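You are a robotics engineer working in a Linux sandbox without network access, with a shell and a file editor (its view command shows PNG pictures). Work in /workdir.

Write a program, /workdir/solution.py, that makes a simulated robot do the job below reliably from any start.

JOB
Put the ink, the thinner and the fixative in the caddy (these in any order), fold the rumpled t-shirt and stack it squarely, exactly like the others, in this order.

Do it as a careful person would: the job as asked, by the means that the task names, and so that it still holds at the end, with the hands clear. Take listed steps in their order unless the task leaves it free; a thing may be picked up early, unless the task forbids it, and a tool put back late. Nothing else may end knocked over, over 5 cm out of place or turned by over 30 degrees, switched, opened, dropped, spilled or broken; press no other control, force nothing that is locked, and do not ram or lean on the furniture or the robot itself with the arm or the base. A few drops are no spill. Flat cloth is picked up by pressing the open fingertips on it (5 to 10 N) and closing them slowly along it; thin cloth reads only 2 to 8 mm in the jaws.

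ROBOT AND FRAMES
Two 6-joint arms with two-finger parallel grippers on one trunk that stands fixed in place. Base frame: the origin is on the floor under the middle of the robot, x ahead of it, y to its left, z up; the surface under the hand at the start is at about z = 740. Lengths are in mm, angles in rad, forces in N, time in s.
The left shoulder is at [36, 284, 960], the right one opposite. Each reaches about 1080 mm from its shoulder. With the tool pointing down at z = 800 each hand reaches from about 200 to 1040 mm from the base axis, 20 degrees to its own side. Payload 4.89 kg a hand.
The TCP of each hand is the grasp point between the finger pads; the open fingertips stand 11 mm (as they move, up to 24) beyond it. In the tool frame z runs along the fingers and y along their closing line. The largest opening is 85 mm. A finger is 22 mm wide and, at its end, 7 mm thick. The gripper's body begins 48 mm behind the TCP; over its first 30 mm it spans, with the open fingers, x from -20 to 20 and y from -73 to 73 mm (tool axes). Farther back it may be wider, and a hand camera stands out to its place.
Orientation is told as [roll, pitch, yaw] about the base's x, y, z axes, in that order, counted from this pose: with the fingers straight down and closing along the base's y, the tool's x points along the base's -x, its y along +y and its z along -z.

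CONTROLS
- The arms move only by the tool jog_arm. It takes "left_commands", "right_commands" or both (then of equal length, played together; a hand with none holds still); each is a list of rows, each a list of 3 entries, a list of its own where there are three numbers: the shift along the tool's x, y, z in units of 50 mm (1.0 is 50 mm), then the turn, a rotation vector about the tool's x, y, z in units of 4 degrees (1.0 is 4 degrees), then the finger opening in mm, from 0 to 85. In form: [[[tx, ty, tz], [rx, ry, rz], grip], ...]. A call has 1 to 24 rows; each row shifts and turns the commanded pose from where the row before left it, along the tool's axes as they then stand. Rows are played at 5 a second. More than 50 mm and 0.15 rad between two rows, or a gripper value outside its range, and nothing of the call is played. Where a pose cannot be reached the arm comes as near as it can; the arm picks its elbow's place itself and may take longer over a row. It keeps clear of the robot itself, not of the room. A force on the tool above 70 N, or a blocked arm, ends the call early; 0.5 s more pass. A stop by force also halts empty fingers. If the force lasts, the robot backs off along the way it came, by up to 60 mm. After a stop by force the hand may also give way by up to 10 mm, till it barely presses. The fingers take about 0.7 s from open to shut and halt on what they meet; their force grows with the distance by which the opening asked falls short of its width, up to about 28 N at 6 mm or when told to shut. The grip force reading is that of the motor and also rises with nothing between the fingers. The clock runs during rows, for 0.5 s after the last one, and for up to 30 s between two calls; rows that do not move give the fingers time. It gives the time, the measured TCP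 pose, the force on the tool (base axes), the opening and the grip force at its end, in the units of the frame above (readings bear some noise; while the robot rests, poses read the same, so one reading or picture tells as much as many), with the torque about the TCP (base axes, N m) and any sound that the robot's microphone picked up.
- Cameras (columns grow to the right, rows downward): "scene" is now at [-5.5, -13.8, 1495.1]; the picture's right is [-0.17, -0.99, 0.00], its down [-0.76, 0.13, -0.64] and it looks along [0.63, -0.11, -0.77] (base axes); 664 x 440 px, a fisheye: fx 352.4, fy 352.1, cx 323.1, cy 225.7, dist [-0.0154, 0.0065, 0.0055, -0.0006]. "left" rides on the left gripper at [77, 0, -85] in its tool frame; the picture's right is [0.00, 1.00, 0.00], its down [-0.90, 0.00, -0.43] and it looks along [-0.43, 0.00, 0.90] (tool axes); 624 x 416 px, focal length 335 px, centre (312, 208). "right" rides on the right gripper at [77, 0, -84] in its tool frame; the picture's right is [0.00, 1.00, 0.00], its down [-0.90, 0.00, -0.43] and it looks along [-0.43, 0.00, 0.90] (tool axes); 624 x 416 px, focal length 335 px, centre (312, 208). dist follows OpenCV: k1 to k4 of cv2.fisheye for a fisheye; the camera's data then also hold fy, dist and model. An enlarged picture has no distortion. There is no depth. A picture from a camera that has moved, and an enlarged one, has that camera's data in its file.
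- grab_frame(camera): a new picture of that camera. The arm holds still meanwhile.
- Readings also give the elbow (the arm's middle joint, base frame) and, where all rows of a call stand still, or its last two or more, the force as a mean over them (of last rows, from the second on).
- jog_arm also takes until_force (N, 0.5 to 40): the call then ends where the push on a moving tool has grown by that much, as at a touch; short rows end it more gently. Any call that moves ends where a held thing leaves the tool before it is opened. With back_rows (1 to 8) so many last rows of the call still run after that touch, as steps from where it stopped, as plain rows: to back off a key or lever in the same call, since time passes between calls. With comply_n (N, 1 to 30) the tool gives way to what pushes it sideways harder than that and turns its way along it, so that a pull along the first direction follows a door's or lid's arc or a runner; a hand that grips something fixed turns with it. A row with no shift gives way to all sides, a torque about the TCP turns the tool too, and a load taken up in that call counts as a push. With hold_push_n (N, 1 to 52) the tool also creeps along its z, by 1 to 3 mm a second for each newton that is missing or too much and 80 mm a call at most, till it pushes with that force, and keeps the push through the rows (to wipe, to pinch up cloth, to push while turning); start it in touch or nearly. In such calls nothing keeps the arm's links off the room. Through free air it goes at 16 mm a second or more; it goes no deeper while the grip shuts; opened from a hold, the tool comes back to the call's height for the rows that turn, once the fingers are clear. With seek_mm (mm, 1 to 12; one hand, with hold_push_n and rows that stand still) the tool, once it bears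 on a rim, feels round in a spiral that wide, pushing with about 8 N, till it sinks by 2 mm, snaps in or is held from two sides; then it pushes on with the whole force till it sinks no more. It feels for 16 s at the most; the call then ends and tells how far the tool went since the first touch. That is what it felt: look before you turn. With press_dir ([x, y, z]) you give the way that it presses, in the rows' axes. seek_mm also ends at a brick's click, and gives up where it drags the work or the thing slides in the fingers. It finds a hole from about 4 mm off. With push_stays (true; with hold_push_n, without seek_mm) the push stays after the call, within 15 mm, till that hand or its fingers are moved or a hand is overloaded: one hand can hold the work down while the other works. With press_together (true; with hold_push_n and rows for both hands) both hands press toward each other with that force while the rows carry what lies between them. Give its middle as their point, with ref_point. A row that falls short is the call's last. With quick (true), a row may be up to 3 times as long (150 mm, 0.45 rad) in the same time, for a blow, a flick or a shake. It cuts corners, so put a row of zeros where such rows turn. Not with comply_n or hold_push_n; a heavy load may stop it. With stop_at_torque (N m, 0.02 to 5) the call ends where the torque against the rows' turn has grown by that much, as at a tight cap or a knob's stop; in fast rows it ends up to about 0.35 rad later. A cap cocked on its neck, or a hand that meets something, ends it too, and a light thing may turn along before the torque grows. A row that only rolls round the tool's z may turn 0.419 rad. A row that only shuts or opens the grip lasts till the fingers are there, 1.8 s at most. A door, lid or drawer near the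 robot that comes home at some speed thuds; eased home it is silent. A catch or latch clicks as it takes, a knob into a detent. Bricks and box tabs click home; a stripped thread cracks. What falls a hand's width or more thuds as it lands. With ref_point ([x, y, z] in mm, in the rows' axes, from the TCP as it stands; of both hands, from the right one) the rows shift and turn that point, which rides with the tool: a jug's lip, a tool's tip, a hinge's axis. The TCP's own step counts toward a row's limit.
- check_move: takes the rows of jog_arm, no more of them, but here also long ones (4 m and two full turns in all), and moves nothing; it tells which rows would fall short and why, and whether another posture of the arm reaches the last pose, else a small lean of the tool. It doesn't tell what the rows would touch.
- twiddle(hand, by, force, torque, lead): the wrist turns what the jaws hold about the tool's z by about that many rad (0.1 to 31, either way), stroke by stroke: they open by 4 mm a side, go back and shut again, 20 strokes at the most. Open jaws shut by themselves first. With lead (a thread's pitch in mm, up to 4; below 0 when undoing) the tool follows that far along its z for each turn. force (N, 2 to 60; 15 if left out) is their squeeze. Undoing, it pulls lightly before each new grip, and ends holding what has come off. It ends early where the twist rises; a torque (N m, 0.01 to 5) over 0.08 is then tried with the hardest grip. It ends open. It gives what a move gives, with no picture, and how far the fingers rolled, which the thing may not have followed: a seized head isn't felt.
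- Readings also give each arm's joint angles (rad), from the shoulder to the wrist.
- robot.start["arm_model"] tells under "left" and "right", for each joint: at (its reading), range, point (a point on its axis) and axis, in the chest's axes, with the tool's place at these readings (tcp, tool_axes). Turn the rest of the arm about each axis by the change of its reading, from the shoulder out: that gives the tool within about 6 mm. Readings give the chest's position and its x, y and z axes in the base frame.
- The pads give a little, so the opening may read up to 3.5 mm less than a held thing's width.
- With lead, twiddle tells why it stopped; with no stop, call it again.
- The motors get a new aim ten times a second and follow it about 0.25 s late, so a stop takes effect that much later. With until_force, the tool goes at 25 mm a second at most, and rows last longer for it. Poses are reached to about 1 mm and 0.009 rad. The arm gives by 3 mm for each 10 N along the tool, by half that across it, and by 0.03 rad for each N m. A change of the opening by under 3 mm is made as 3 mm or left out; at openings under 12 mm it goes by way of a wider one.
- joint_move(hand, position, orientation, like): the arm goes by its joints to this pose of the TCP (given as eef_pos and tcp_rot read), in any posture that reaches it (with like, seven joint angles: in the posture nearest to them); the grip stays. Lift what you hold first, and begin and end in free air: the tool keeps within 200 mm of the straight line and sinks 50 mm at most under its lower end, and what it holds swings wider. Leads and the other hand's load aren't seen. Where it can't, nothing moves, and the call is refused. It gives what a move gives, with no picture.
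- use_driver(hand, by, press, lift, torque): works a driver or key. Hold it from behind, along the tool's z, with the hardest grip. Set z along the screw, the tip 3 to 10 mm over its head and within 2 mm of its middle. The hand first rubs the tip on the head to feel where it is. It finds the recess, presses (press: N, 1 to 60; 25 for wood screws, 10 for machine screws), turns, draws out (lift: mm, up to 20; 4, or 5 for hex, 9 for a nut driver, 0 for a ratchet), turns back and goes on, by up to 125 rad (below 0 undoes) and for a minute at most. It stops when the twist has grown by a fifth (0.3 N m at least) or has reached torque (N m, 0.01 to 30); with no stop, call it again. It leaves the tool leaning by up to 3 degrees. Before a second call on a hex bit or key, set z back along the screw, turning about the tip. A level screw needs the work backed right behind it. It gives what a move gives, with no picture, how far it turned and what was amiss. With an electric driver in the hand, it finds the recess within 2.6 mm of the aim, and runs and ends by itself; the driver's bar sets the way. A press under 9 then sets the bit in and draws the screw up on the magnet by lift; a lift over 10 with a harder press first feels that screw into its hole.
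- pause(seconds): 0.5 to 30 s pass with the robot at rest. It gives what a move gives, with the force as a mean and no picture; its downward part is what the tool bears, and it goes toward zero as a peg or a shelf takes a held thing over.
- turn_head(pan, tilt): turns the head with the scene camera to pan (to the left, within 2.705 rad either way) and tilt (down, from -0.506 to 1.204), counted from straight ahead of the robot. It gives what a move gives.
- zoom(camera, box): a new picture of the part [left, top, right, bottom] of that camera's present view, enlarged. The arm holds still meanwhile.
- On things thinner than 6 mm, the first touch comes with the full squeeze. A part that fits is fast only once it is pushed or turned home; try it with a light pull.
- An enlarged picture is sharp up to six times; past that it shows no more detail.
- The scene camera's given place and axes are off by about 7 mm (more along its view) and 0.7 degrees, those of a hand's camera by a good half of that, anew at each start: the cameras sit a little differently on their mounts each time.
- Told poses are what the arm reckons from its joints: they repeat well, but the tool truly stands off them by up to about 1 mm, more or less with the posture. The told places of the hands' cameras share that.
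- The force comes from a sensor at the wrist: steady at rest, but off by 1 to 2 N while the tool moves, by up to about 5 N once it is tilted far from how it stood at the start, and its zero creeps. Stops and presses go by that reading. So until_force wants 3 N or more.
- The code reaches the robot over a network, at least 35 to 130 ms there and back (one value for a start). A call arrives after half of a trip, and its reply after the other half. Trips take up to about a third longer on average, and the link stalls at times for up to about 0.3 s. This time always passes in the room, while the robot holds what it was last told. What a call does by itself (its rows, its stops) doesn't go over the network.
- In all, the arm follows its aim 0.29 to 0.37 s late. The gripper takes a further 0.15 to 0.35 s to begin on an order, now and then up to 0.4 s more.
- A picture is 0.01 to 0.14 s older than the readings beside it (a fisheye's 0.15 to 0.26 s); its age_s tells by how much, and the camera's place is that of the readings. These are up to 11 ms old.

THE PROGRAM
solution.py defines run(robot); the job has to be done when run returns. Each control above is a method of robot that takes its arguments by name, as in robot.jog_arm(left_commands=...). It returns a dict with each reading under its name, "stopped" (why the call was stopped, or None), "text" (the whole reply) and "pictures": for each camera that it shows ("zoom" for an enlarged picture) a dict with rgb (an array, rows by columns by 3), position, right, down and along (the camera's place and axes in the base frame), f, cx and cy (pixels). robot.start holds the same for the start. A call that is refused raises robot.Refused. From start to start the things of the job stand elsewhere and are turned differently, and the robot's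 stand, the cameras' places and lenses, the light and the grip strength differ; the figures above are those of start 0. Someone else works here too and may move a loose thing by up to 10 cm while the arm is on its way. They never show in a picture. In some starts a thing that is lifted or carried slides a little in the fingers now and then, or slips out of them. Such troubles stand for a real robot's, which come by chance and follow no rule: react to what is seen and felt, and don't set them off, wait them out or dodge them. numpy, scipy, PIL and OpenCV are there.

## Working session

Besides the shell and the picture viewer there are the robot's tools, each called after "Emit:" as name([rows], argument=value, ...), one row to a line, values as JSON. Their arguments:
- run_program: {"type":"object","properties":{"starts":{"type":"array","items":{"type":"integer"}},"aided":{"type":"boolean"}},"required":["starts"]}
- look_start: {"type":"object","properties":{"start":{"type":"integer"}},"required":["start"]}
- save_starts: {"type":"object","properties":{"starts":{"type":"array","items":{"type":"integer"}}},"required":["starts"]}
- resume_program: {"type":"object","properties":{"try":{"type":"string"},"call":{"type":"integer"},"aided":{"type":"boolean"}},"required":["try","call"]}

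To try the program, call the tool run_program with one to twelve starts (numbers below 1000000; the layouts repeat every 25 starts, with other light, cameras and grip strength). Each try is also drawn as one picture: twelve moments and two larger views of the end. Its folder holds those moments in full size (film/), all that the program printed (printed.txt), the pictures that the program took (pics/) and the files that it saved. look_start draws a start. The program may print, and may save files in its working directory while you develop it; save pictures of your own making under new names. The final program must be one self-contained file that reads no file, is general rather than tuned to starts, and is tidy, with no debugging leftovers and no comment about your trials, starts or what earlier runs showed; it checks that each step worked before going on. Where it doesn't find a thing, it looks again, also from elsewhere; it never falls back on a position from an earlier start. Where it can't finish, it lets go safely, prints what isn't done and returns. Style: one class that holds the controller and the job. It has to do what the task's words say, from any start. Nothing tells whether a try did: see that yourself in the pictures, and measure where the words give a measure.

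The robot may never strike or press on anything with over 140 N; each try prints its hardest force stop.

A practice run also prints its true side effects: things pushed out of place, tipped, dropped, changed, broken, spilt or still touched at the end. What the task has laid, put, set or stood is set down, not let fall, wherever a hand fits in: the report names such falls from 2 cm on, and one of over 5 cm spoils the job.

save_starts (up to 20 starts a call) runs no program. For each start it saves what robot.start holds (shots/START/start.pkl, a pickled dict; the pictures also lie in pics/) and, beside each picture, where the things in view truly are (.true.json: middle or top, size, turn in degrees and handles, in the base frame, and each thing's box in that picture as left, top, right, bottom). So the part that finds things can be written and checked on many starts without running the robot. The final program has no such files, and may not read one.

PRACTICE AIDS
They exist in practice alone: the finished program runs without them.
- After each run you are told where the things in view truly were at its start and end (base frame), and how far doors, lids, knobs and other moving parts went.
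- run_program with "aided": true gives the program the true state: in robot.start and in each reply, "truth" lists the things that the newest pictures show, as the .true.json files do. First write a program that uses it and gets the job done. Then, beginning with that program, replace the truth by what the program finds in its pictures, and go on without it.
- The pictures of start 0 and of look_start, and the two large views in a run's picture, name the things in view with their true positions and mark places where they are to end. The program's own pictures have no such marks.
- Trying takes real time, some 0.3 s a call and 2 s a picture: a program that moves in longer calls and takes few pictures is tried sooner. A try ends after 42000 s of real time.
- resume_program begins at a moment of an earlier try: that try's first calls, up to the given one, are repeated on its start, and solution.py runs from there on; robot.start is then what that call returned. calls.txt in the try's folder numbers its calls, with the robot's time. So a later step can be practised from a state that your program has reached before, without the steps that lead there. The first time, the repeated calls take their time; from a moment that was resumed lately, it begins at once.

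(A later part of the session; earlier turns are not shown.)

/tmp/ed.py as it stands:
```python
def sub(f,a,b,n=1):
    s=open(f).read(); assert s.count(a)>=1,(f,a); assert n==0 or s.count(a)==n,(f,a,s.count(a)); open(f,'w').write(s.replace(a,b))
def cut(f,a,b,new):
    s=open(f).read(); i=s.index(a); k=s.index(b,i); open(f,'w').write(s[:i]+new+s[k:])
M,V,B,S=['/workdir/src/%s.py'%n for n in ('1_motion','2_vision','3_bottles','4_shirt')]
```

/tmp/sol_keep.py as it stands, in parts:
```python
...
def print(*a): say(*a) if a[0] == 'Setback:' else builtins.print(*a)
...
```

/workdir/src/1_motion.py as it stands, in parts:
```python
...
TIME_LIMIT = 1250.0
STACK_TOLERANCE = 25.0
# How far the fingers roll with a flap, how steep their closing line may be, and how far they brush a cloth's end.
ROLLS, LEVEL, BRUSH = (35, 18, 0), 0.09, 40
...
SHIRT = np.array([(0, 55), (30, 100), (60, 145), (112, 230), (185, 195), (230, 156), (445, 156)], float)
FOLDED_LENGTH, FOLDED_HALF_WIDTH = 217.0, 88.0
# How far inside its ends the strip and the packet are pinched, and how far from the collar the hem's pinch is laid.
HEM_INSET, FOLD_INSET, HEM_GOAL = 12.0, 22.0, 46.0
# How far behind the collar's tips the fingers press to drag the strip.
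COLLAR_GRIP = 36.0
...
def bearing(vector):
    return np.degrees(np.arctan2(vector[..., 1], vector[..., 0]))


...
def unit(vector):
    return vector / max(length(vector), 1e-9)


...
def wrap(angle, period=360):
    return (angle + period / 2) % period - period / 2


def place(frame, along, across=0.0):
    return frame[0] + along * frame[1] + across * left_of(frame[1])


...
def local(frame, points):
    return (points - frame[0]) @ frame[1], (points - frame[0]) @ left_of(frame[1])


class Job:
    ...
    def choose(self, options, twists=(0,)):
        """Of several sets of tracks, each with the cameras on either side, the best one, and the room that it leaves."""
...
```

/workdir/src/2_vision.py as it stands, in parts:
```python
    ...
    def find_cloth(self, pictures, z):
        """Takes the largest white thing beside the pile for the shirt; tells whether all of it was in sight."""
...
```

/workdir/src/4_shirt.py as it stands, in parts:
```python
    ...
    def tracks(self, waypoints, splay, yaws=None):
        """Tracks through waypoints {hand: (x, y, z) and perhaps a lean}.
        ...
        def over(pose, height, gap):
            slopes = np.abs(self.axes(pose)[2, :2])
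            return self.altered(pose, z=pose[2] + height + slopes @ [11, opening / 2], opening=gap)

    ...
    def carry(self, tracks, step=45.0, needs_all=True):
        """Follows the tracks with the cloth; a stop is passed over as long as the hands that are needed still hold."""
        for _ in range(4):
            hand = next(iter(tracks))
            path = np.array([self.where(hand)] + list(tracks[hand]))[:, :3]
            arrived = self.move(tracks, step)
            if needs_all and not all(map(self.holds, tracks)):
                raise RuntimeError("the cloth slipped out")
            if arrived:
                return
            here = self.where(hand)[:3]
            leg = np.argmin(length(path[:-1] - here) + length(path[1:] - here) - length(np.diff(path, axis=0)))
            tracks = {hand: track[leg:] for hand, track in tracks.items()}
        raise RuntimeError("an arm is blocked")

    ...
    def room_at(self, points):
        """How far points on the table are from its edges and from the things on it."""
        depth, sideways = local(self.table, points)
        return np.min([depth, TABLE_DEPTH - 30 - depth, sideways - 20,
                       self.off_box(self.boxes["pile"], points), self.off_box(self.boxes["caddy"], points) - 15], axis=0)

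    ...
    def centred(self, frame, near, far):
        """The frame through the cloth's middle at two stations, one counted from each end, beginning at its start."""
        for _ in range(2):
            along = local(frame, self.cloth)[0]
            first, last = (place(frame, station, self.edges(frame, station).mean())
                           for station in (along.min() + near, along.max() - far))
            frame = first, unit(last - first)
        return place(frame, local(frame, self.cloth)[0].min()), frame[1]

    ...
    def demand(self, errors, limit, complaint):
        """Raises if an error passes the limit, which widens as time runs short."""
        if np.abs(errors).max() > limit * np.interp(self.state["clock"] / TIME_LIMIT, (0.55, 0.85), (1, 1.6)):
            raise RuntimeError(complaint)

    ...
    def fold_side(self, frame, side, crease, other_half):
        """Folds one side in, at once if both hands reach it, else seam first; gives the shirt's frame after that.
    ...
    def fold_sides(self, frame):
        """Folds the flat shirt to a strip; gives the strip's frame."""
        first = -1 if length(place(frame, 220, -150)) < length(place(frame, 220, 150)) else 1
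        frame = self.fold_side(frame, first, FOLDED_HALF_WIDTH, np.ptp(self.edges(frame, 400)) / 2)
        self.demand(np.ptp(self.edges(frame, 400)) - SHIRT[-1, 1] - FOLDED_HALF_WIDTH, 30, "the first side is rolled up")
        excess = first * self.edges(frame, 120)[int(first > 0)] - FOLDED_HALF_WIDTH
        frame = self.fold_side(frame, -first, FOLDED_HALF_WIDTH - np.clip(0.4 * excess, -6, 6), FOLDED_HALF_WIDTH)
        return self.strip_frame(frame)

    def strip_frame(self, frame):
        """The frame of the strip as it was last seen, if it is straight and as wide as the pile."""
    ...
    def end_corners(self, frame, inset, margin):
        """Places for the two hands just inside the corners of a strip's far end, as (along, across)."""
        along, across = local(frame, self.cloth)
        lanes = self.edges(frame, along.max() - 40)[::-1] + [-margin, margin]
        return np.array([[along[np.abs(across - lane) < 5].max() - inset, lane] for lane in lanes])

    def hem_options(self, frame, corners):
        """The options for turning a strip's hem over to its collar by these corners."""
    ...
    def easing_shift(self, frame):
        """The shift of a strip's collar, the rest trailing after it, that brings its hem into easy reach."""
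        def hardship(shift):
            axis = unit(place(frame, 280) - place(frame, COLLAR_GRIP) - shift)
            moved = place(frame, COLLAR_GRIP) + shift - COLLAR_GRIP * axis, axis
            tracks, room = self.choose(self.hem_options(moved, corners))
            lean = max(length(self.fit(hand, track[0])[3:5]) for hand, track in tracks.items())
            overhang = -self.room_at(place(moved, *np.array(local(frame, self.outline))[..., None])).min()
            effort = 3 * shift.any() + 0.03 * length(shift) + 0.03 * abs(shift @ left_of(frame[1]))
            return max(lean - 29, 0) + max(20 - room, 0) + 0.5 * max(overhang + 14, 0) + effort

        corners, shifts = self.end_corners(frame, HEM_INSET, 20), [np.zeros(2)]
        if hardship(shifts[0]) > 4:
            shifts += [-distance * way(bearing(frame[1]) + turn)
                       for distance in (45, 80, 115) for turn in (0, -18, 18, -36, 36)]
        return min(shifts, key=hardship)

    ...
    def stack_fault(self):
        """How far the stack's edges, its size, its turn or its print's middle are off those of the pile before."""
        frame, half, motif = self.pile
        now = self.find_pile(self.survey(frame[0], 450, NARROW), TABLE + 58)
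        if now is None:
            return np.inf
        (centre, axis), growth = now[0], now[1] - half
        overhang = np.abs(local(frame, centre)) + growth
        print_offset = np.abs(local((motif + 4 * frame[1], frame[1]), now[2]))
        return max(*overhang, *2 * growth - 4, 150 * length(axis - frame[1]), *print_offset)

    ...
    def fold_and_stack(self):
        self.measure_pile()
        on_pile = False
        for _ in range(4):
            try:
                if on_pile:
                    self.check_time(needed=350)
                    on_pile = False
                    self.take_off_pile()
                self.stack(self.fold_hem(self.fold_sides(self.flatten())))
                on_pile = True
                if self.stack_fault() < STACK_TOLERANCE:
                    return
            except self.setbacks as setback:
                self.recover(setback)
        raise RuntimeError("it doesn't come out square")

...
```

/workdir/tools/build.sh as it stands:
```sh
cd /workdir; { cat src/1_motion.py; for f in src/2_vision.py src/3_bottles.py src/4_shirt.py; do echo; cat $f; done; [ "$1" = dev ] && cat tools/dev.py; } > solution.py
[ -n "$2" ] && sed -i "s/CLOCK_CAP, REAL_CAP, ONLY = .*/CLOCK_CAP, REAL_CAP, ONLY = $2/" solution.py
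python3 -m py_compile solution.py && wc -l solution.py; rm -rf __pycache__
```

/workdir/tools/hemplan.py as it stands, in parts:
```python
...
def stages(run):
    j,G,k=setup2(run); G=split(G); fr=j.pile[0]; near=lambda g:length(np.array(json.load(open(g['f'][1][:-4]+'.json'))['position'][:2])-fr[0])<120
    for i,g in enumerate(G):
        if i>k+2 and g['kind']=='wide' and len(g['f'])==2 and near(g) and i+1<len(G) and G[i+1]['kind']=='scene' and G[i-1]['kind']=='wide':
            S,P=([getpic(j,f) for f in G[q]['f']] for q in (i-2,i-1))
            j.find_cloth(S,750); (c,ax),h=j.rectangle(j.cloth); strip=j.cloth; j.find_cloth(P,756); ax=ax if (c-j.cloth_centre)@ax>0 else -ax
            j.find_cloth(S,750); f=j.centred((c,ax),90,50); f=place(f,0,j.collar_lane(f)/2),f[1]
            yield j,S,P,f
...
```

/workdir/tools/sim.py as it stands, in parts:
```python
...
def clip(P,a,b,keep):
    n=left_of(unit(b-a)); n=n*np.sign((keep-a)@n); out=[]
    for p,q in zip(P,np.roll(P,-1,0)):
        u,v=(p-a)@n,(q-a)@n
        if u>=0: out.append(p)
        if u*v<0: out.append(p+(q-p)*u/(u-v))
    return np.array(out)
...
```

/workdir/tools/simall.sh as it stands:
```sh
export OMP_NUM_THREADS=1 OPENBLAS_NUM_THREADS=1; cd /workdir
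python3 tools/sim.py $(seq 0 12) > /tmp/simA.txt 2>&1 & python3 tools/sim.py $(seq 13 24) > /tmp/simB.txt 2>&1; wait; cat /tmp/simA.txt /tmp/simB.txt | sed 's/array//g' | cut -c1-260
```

View /workdir/view/a.png

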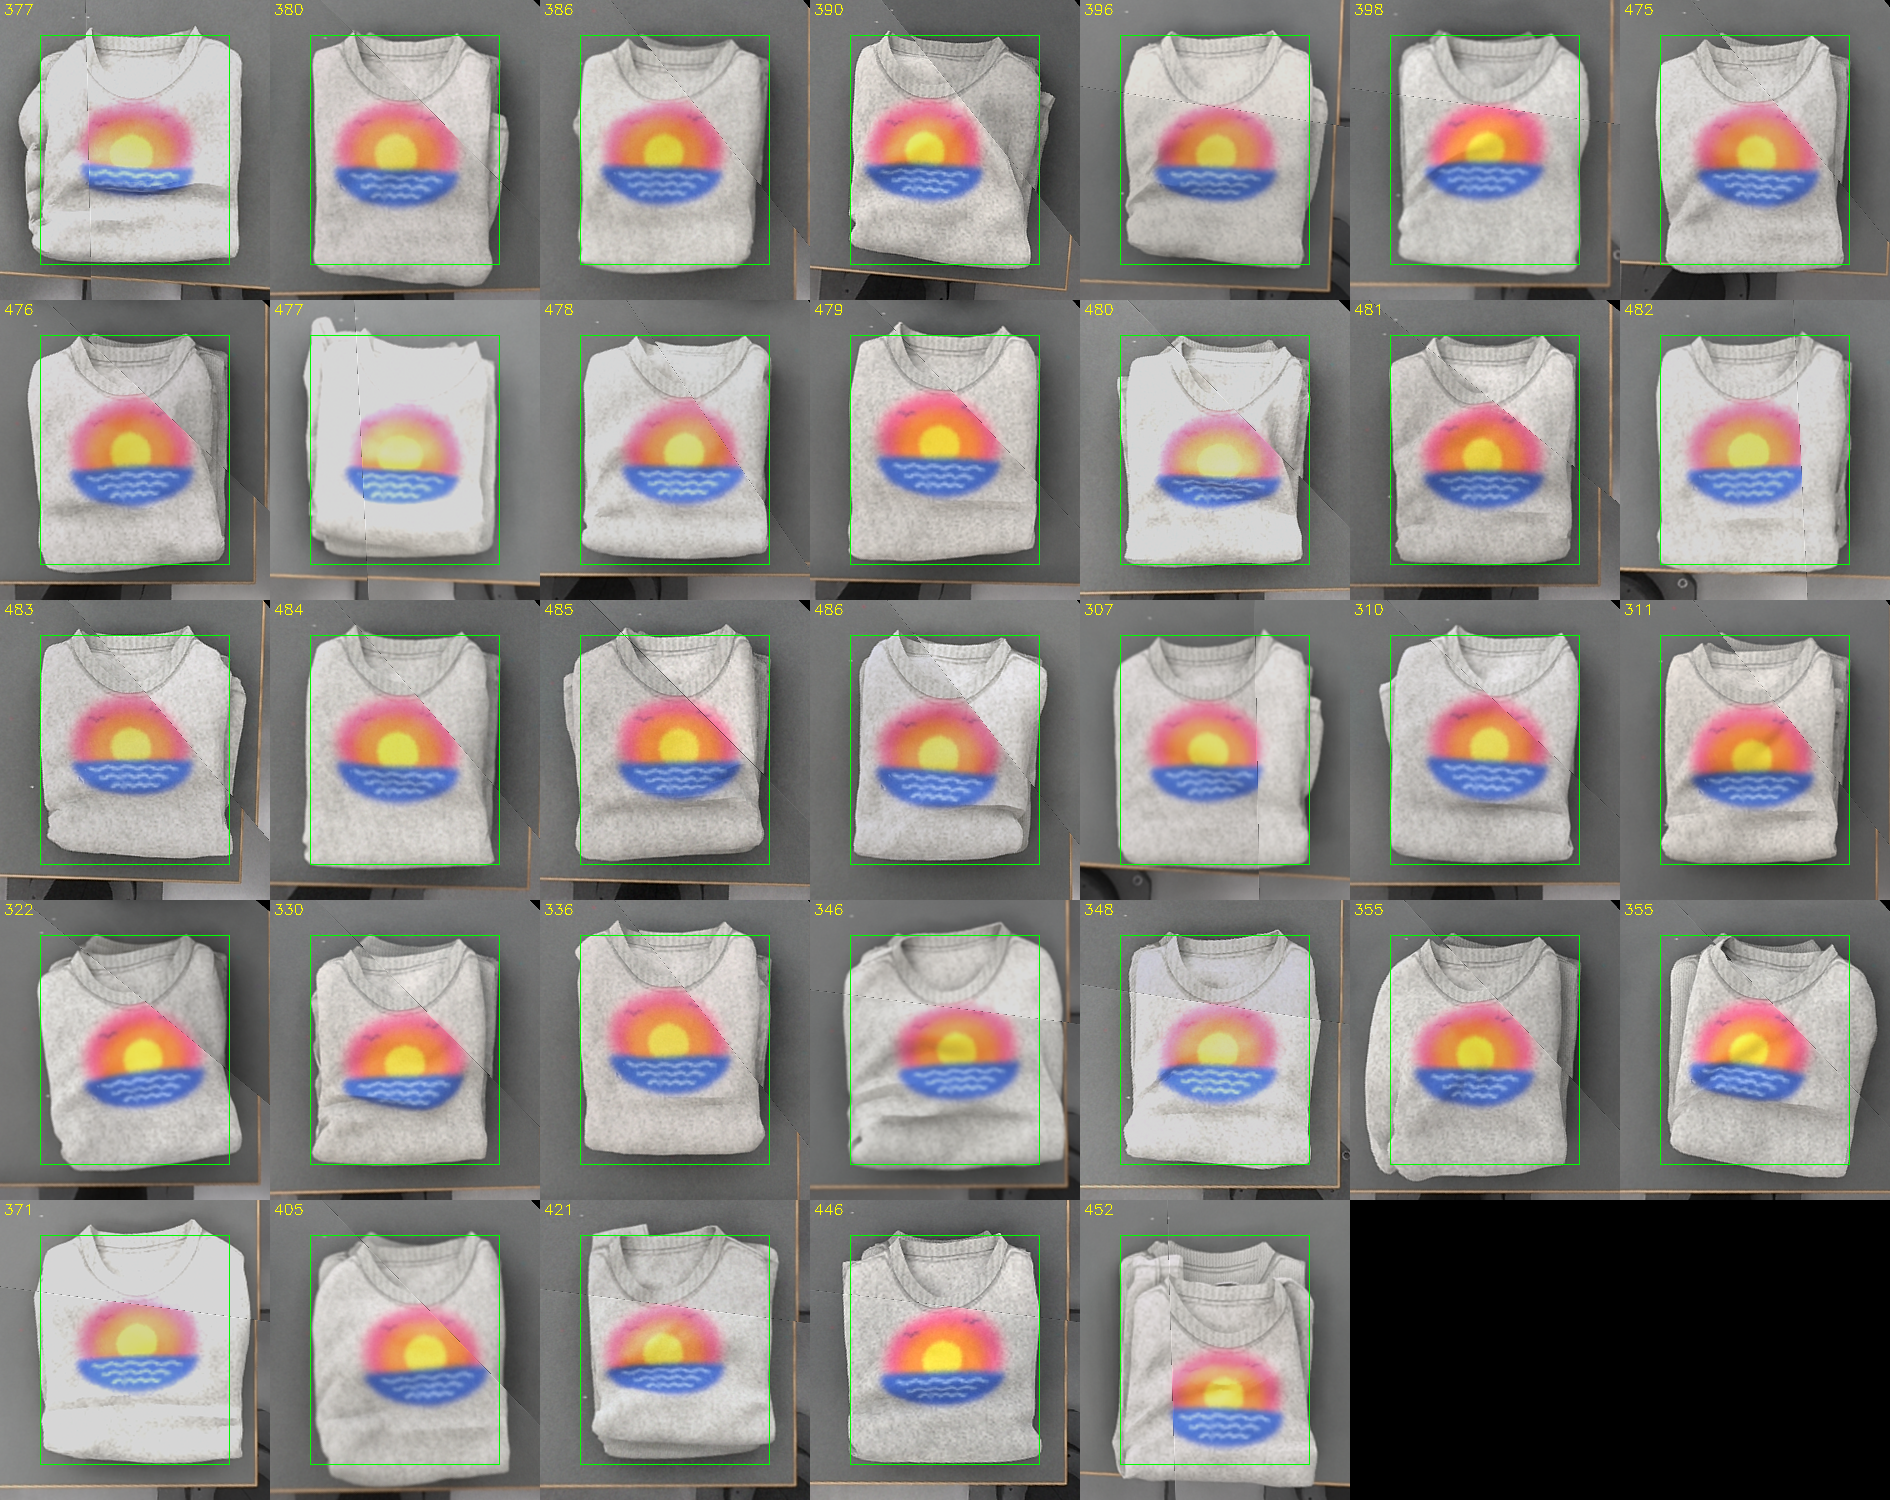

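```bash
cd /workdir && cat > /tmp/e2.py <<'EOF'
exec(open('/tmp/ed.py').read())
sub(M,'''STACK_TOLERANCE = 25.0
''','''# The fault that a stack may have at each attempt, since folding it again is only worth while early on.
STACK_TOLERANCES = (20, 22, 25, 25)
''')
sub(M,'''FOLDED_LENGTH, FOLDED_HALF_WIDTH = 217.0, 88.0
''','''FOLDED_LENGTH, FOLDED_HALF_WIDTH = 217.0, 88.0
# How much narrower the hem is folded, so that it stays hidden under the shoulders.
TAPER = 8.0
''')
sub(S,'''        frame = self.fold_side(frame, -first, FOLDED_HALF_WIDTH - np.clip(0.4 * excess, -6, 6), FOLDED_HALF_WIDTH)
        return self.strip_frame(frame)
''','''        crease = FOLDED_HALF_WIDTH - np.clip(0.4 * excess, -6, 6)
        return self.strip_frame(self.fold_side(frame, -first, crease, FOLDED_HALF_WIDTH - TAPER))
''')
sub(S,'''        """The shift of a strip's collar, the rest trailing after it, that brings its hem into easy reach."""
''','''        """The shift of a strip's collar, the rest trailing after it, that brings its hem into easy reach.

        A hand that leans far has to twist, and a hem that is pinched nearly crosswise bunches as it is turned over.
        """
''')
sub(S,'''            overhang = -self.room_at(place(moved,''','''            twist = max(abs(wrap(track[0][5] - bearing(axis) - 90, 180)) for track in tracks.values())
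            overhang = -self.room_at(place(moved,''')
sub(S,'''            return max(lean - 29, 0) + max(20 - room, 0) + 0.5 * max(overhang + 14, 0) + effort
''','''            return np.maximum([lean - 29, 3 * (twist - 55), 20 - room, 0.5 * (overhang + 14)], 0).sum() + effort
''')
sub(S,'''        along = local(frame, self.cloth)[0]
        axis = unit(place(frame, along.max() - 35''','''        self.demand(self.end_corners(frame, 0, 20)[:, 0] - FOLDED_LENGTH - 11, 23, "the fold is not across the middle")
        along = local(frame, self.cloth)[0]
        axis = unit(place(frame, along.max() - 35''')
sub(S,'''        """How far the stack's edges, its size, its turn or its print's middle are off those of the pile before."""
''','''        """How far the stack's edges, its size, its turn or its print's middle are off those of the pile before.

        What sticks out at a side counts for more.
        """
''')
sub(S,'''        overhang = np.abs(local(frame, centre)) + growth
''','''        overhang = np.abs(local(frame, centre)) + growth + [0, 5]
''')
sub(S,'''        for _ in range(4):
            try:
                if on_pile:''','''        for tolerance in STACK_TOLERANCES:
            try:
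                if on_pile:''')
sub(S,'''self.stack_fault() < STACK_TOLERANCE:''','''self.stack_fault() < tolerance:''')
EOF
python3 /tmp/e2.py && diff -r /tmp/src_025 src; cat > /tmp/ease2.py <<'EOF'
import sys; R_=sys.argv[1:]; sys.argv=sys.argv[:1]; exec(open('/workdir/tools/hemplan.py').read())
for run in R_:
    for j,S,P,frame in stages(run):
        c=j.end_corners(frame,HEM_INSET,20); txt=''
        for narrow in (0,4,10,16):
            t,room=j.choose(j.hem_options(frame,c+[[0,-narrow],[0,narrow]]),(0,))
            txt+=' | span %d room %d tw %s'%(np.ptp(c[:,1])-2*narrow,room,[round(wrap(x[0][5]-bearing(frame[1])-90,180)) for x in t.values()])
        t0=time.time(); sh=j.easing_shift(frame); t0=time.time()-t0
        j.find_cloth(P,756)
        print(run,txt,'shift',np.round(local((0*sh,frame[1]),sh)),'%.0fs'%t0,'fold',(j.end_corners(frame,0,20)[:,0]-FOLDED_LENGTH-11).round(),flush=True)
EOF
(python3 /tmp/ease2.py $(cd runs; ls -d 026_*) > /tmp/h1.txt 2>&1 & python3 /tmp/ease2.py $(cd runs; ls -d 024_* | grep -v -e 427 -e 402) 023_start346 023_start371 023_start348 > /tmp/h2.txt 2>&1; wait); cat /tmp/h1.txt /tmp/h2.txt
```

```text
diff -r /tmp/src_025/1_motion.py src/1_motion.py
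35c35,36
< STACK_TOLERANCE = 25.0
---
> # The fault that a stack may have at each attempt, since folding it again is only worth while early on.
> STACK_TOLERANCES = (20, 22, 25, 25)
41a43,44
> # How much narrower the hem is folded, so that it stays hidden under the shoulders.
> TAPER = 8.0
diff -r /tmp/src_025/4_shirt.py src/4_shirt.py
532,533c532,533
<         frame = self.fold_side(frame, -first, FOLDED_HALF_WIDTH - np.clip(0.4 * excess, -6, 6), FOLDED_HALF_WIDTH)
<         return self.strip_frame(frame)
---
>         crease = FOLDED_HALF_WIDTH - np.clip(0.4 * excess, -6, 6)
>         return self.strip_frame(self.fold_side(frame, -first, crease, FOLDED_HALF_WIDTH - TAPER))
565c565,568
<         """The shift of a strip's collar, the rest trailing after it, that brings its hem into easy reach."""
---
>         """The shift of a strip's collar, the rest trailing after it, that brings its hem into easy reach.
> 
>         A hand that leans far has to twist, and a hem that is pinched nearly crosswise bunches as it is turned over.
>         """
570a574
>             twist = max(abs(wrap(track[0][5] - bearing(axis) - 90, 180)) for track in tracks.values())
573c577
<             return max(lean - 29, 0) + max(20 - room, 0) + 0.5 * max(overhang + 14, 0) + effort
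---
>             return np.maximum([lean - 29, 3 * (twist - 55), 20 - room, 0.5 * (overhang + 14)], 0).sum() + effort
603a608
>         self.demand(self.end_corners(frame, 0, 20)[:, 0] - FOLDED_LENGTH - 11, 23, "the fold is not across the middle")
663c668,671
<         """How far the stack's edges, its size, its turn or its print's middle are off those of the pile before."""
---
>         """How far the stack's edges, its size, its turn or its print's middle are off those of the pile before.
> 
>         What sticks out at a side counts for more.
>         """
669c677
<         overhang = np.abs(local(frame, centre)) + growth
---
>         overhang = np.abs(local(frame, centre)) + growth + [0, 5]
681c689
<         for _ in range(4):
---
>         for tolerance in STACK_TOLERANCES:
689c697
<                 if self.stack_fault() < STACK_TOLERANCE:
---
>                 if self.stack_fault() < tolerance:
026_start475  | span 132 room 53 tw [3, 3] | span 124 room 53 tw [3, 3] | span 112 room 53 tw [3, 3] | span 100 room 53 tw [3, 3] shift [0. 0.] 0s fold [6. 6.]
026_start476  | span 135 room 53 tw [2, 2] | span 127 room 53 tw [2, 2] | span 115 room 53 tw [2, 2] | span 103 room 53 tw [2, 2] shift [0. 0.] 0s fold [-5. -5.]
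026_start477  | span 141 room 39 tw [81, 1] | span 133 room 39 tw [81, 1] | span 121 room 37 tw [81, 1] | span 109 room 32 tw [70, 0] shift [-36. -26.] 12s fold [-31. -21.]
026_start478  | span 148 room 40 tw [-1, -1] | span 140 room 43 tw [-1, -1] | span 128 room 49 tw [-1, -1] | span 116 room 53 tw [-1, -1] shift [0. 0.] 0s fold [-1. -5.]
026_start479  | span 120 room 53 tw [1, 1] | span 112 room 53 tw [1, 1] | span 100 room 53 tw [1, 1] | span 88 room 50 tw [1, 1] shift [0. 0.] 0s fold [-2. -1.]
026_start480  | span 130 room 40 tw [-1, -1] | span 122 room 38 tw [-2, -2] | span 110 room 35 tw [-2, -2] | span 98 room 31 tw [-2, -7] shift [0. 0.] 1s fold [-9. -5.]
026_start481  | span 130 room 49 tw [-1, -1] | span 122 room 47 tw [-1, -1] | span 110 room 45 tw [-1, -1] | span 98 room 43 tw [-1, -1] shift [0. 0.] 0s fold [-11.  -7.]
026_start482  | span 131 room 53 tw [0, 0] | span 123 room 53 tw [0, 0] | span 111 room 53 tw [-1, -1] | span 99 room 53 tw [-1, -1] shift [0. 0.] 0s fold [4. 5.]
026_start483  | span 133 room 53 tw [-1, -1] | span 125 room 53 tw [-1, -1] | span 113 room 53 tw [-1, -1] | span 101 room 53 tw [-1, -1] shift [0. 0.] 0s fold [3. 6.]
026_start484  | span 132 room 53 tw [2, 2] | span 124 room 53 tw [2, 2] | span 112 room 53 tw [2, 2] | span 100 room 53 tw [3, 3] shift [0. 0.] 0s fold [-3. -3.]
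026_start485  | span 137 room 51 tw [5, 5] | span 129 room 53 tw [5, 5] | span 117 room 53 tw [5, 5] | span 105 room 53 tw [6, 6] shift [0. 0.] 0s fold [-5. -0.]
026_start486  | span 119 room 45 tw [-2, -2] | span 111 room 44 tw [-2, -2] | span 99 room 41 tw [-3, -3] | span 87 room 39 tw [-3, -3] shift [0. 0.] 0s fold [-7. -9.]
024_start377  | span 123 room 31 tw [51, -9] | span 115 room 31 tw [51, -9] | span 103 room 32 tw [50, -10] | span 91 room 29 tw [49, -11] shift [0. 0.] 7s fold [10. 12.]
024_start377  | span 130 room 38 tw [52, 2] | span 122 room 32 tw [52, 2] | span 110 room 24 tw [52, -3] | span 98 room 16 tw [52, -3] shift [0. 0.] 8s fold [3. 5.]
024_start380  | span 126 room 43 tw [-2, -2] | span 118 room 41 tw [-2, -2] | span 106 room 38 tw [-3, -3] | span 94 room 35 tw [-3, -3] shift [0. 0.] 0s fold [-0. 11.]
024_start386  | span 114 room 37 tw [1, -4] | span 106 room 35 tw [1, -4] | span 94 room 32 tw [1, -4] | span 82 room 35 tw [1, 1] shift [0. 0.] 1s fold [11.  7.]
024_start390  | span 121 room 28 tw [0, 0] | span 113 room 32 tw [0, 0] | span 101 room 38 tw [0, 0] | span 89 room 39 tw [0, 0] shift [0. 0.] 0s fold [10.  9.]
024_start396  | span 128 room 31 tw [27, -13] | span 120 room 32 tw [31, -14] | span 108 room 35 tw [31, -14] | span 96 room 34 tw [30, -20] shift [0. 0.] 1s fold [4. 3.]
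024_start398  | span 122 room 39 tw [24, -1] | span 114 room 40 tw [24, -1] | span 102 room 40 tw [24, -1] | span 90 room 30 tw [23, -2] shift [0. 0.] 1s fold [-6. -3.]
024_start405  | span 137 room 28 tw [-4, -9] | span 129 room 46 tw [-4, -9] | span 117 room 40 tw [-4, -9] | span 105 room 35 tw [-5, -5] shift [0. 0.] 5s fold [ 9. 10.]
024_start421  | span 124 room 31 tw [37, -13] | span 116 room 31 tw [36, -19] | span 104 room 30 tw [36, -19] | span 92 room 30 tw [40, -20] shift [0. 0.] 1s fold [-3. -4.]
024_start446  | span 129 room 31 tw [28, -22] | span 121 room 30 tw [27, -23] | span 109 room 29 tw [27, -23] | span 97 room 27 tw [27, -23] shift [0. 0.] 1s fold [12.  9.]
024_start452  | span 133 room 29 tw [65, -15] | span 125 room 28 tw [65, -15] | span 113 room 30 tw [64, -16] | span 101 room 25 tw [57, -13] shift [-36. -26.] 10s fold [-21. -14.]
023_start346  | span 126 room 29 tw [23, -27] | span 118 room 28 tw [24, -26] | span 106 room 27 tw [24, -26] | span 94 room 21 tw [35, -35] shift [0. 0.] 6s fold [-4. -0.]
023_start371  | span 134 room 40 tw [33, -22] | span 126 room 41 tw [32, -23] | span 114 room 36 tw [31, -24] | span 102 room 25 tw [41, -29] shift [-45.   0.] 7s fold [14. 17.]
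023_start348  | span 133 room 36 tw [19, -1] | span 125 room 36 tw [19, -1] | span 113 room 36 tw [19, -1] | span 101 room 37 tw [19, -1] shift [0. 0.] 1s fold [-6. -6.]
```

```bash
cd /workdir && timeout 560 bash tools/simall.sh; bash tools/build.sh; awk 'length>122' solution.py | wc -l
```

```text
   visible 0.76 pile [ 384. -141.] offset [-27.  10.] lean [  1. -18. -88.] [-1. 18. 92.]
0 done ones 2 calls 140 pics 43 clock 298.2 held 84 gap 49 lean 30 cpu 15 lay1 (([789., 309.]), -20) lay2 (([756., 242.]), -15) bot [-1.0, 48.0, -51.0] [-68.1  -3.8]
   visible 0.83 pile [ 350. -118.] offset [-26.   3.] lean [  1. -18. -88.] [-1. 18. 92.]
1 done ones 2 calls 140 pics 43 clock 299.2 held 84 gap 42 lean 22 cpu 15 lay1 (([816., 281.]), -20) lay2 (([769., 201.]), -15) bot [-51.0, -1.0, 49.0] [-68.   -3.4]
   visible 0.04 pile [516.  28.] offset [-26. -23.] lean [ -12.  -13. -132.] [12. 13. 48.]
2 done ones 4 calls 163 pics 49 clock 337.4 held 90 gap 56 lean 44 cpu 29 lay1 (([998., 111.]), 0) lay2 (([1010.,  109.]), -20) bot [51.0, -49.0, 1.0] [-66.1  -2.7]
   visible 0.70 pile [ 389. -192.] offset [-28.  12.] lean [ -0. -18. -91.] [ 0. 18. 89.]
3 done ones 2 calls 140 pics 43 clock 292.2 held 84 gap 32 lean 30 cpu 16 lay1 (([732., 156.]), -30) lay2 (([714.,  86.]), -30) bot [-1.0, -51.0, 49.0] [-68.2  -4.4]
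   visible 0.80 pile [ 350. -141.] offset [-26.   3.] lean [ -0. -18. -90.] [-1. 17. 90.]
4 done ones 2 calls 140 pics 43 clock 297.6 held 84 gap 41 lean 22 cpu 14 lay1 (([802., 238.]), -20) lay2 (([772., 166.]), -20) bot [49.0, -1.0, -51.0] [-68.   -3.7]
   visible 0.67 pile [409. -93.] offset [-29.   0.] lean [ -1. -18. -92.] [  1.  18. -92.]
5 done ones 2 calls 142 pics 43 clock 311.8 held 85 gap 25 lean 37 cpu 18 lay1 (([718., 436.]), 0) lay2 (([797., 354.]), -15) bot [1.0, 51.0, -49.0] [-68.1  -3.8]
   visible 0.91 pile [345. -70.] offset [-26.  -0.] lean [ -0. -18. -90.] [ 0. 18. 90.]
6 done ones 2 calls 140 pics 43 clock 299.4 held 83 gap 43 lean 22 cpu 15 lay1 (([788., 308.]), -10) lay2 (([755., 243.]), -15) bot [-51.0, -1.0, 49.0] [-68.1  -3.6]
   visible 0.20 pile [ 492. -387.] offset [-32.  24.] lean [  1. -18. -87.] [-1. 18. 93.]
7 done ones 2 calls 150 pics 46 clock 304.2 held 88 gap 30 lean 30 cpu 16 lay1 (([788., -42.]), -30) lay2 (([827.,  16.]), -30) bot [-1.0, 49.0, -51.0] [-67.4  -5.2]
   visible 0.80 pile [ 399. -123.] offset [-28.   3.] lean [  0. -18. -89.] [-0. 18. 91.]
8 done ones 2 calls 140 pics 43 clock 293.6 held 84 gap 50 lean 30 cpu 14 lay1 (([774., 279.]), -20) lay2 (([770., 200.]), -15) bot [-51.0, -1.0, 49.0] [-67.9  -3.8]
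   visible 0.76 pile [ 353. -160.] offset [-26.  11.] lean [  0. -18. -89.] [-2. 17. 91.]
9 done ones 2 calls 140 pics 43 clock 293.8 held 84 gap 49 lean 22 cpu 15 lay1 (([760., 210.]), -20) lay2 (([759., 119.]), -25) bot [-1.0, 49.0, -51.0] [-67.6  -3.8]
   visible 0.92 pile [401. -61.] offset [-28.  -1.] lean [  0. -18. -90.] [ 0. 18. 90.]
10 done ones 2 calls 140 pics 43 clock 297.4 held 83 gap 41 lean 30 cpu 15 lay1 (([746., 266.]), -20) lay2 (([759., 208.]), -20) bot [48.0, -51.0, -2.0] [-68.1  -3.5]
   visible 0.68 pile [ 387. -160.] offset [-28.  10.] lean [ -0. -18. -91.] [  0.  18. -91.]
11 done ones 2 calls 141 pics 43 clock 308.0 held 85 gap 26 lean 33 cpu 17 lay1 (([802., 406.]), -10) lay2 (([778., 362.]), -10) bot [-50.0, 50.0, 0.0] [-67.7  -4.3]
   visible 0.76 pile [ 370. -160.] offset [-27.  11.] lean [  0. -18. -90.] [-0. 18. 90.]
12 done ones 2 calls 140 pics 43 clock 291.0 held 84 gap 48 lean 30 cpu 15 lay1 (([774., 197.]), -30) lay2 (([744., 151.]), -20) bot [49.0, -51.0, -1.0] [-67.7  -3.6]
   visible 0.87 pile [407.   3.] offset [-28.  -1.] lean [ -3. -18. -99.] [ 3. 18. 81.]
13 done ones 2 calls 140 pics 43 clock 303.8 held 84 gap 69 lean 29 cpu 17 lay1 (([788., 364.]), -10) lay2 (([787., 265.]), -20) bot [1.0, -49.0, 51.0] [-68.2  -3.8]
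   visible 0.73 pile [ 399. -170.] offset [-28.  11.] lean [  0. -18. -90.] [-0. 18. 90.]
14 done ones 2 calls 140 pics 43 clock 301.4 held 85 gap 40 lean 30 cpu 15 lay1 (([760., 335.]), -10) lay2 (([756., 256.]), -15) bot [1.0, 51.0, -48.0] [-69.   -3.8]
   visible 0.81 pile [398. -94.] offset [-28.   3.] lean [  2. -18. -85.] [-2. 18. 95.]
15 done ones 2 calls 140 pics 43 clock 297.4 held 83 gap 54 lean 30 cpu 15 lay1 (([746., 251.]), -20) lay2 (([759., 181.]), -20) bot [-51.0, 49.0, -1.0] [-68.1  -3.6]
   visible 0.56 pile [ 410. -240.] offset [-29.  15.] lean [  0. -18. -90.] [-0. 18. 90.]
16 done ones 2 calls 140 pics 43 clock 289.2 held 85 gap 63 lean 30 cpu 15 lay1 (([719., 113.]), -30) lay2 (([743.,  72.]), -30) bot [49.0, -51.0, -1.0] [-67.8  -3.8]
   visible 0.65 pile [ 402. -206.] offset [-29.  13.] lean [ -0. -18. -90.] [ 0. 18. 90.]
17 done ones 2 calls 140 pics 43 clock 302.2 held 85 gap 64 lean 30 cpu 14 lay1 (([773., 280.]), -20) lay2 (([769., 200.]), -15) bot [-51.0, -1.0, 49.0] [-68.1  -3.8]
   visible 0.96 pile [336.  19.] offset [-25.   2.] lean [  0. -18. -89.] [-0. 18. 91.]
18 done ones 2 calls 140 pics 43 clock 304.4 held 84 gap 38 lean 22 cpu 17 lay1 (([788., 322.]), -10) lay2 (([787., 277.]), -20) bot [-5.0, -55.0, 45.0] [-67.8  -3.6]
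   visible 0.64 pile [ 392. -210.] offset [-28.  13.] lean [  0. -18. -90.] [ 0. 18. 90.]
19 done ones 2 calls 140 pics 43 clock 290.0 held 85 gap 53 lean 30 cpu 14 lay1 (([690., 141.]), -30) lay2 (([728.,  86.]), -30) bot [49.0, -1.0, -51.0] [-67.9  -3.6]
   visible 0.67 pile [ 457. -212.] offset [-32.   6.] lean [ -1. -18. -92.] [ 1. 18. 88.]
20 done ones 2 calls 142 pics 43 clock 293.8 held 85 gap 46 lean 30 cpu 15 lay1 (([760., 140.]), -30) lay2 (([827.,  44.]), -30) bot [49.0, -1.0, -51.0] [-67.8  -4.5]
   slid [-45.  -2.] [([599., 129., 741.])]
   visible 0.37 pile [487. -82.] offset [-29. -18.] lean [ -12.  -13. -133.] [12. 13. 47.]
21 done ones 2 calls 160 pics 49 clock 334.0 held 85 gap 13 lean 43 cpu 27 lay1 (([970.,   1.]), 0) lay2 (([968.,  48.]), -12) bot [49.0, -1.0, -51.0] [-66.3  -3.4]
      worst ('fold_sides/fold_side/grasp/travel/move', 23, 24, [([ 668., -101.,  871.]), ([ 952., -110.,  870.])])
   visible 0.92 pile [370. -60.] offset [-27.  -1.] lean [ -0. -18. -90.] [ 0. 18. 90.]
22 done ones 2 calls 140 pics 43 clock 294.2 held 83 gap 49 lean 30 cpu 15 lay1 (([788., 265.]), -20) lay2 (([730., 208.]), -20) bot [49.0, -51.0, -1.0] [-68.3  -3.7]
   visible 0.65 pile [ 420. -150.] offset [-28. -13.] lean [ -12.  -13. -134.] [12. 13. 46.]
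23 done ones 2 calls 153 pics 46 clock 316.2 held 86 gap 38 lean 28 cpu 19 lay1 (([942.,   1.]), 0) lay2 (([959.,  11.]), -10) bot [-1.0, -52.0, 49.0] [-66.3  -3.6]
   visible 0.78 pile [ 343. -136.] offset [-25.  11.] lean [  1. -18. -86.] [-2. 18. 94.]
24 done ones 2 calls 140 pics 43 clock 290.6 held 84 gap 47 lean 30 cpu 15 lay1 (([774., 211.]), -20) lay2 (([731., 133.]), -25) bot [49.0, -51.0, -1.0] [-67.8  -3.9]
1542 solution.py
4
```

```bash
cd /workdir && awk 'length>122{print FILENAME": "FNR": "length": "$0}' solution.py; awk 'length>122' runs/sol_025.py | wc -l; cp solution.py runs/sol_027.py; rm -rf /tmp/src_027; cp -r src /tmp/src_027
```

```text
solution.py: 828: 125:             height = (end_height + roll / 5) * angle / np.pi + max(0.36 * length(goal - start), least_height) * np.sin(angle)
solution.py: 1227: 123:         """Two corners to lift by: the one that hung lowest and the held one farther from it, or the two farthest apart."""
solution.py: 1433: 124:         self.lay_squarely({hand: track[-4:] for hand, track in tracks.items()}, (place(pile, last, aside), pile[1]), before)
solution.py: 1437: 123:         """Lowers the hanging packet onto the pile, then draws it on or lays it anew till its collar is over the one below.
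4
```

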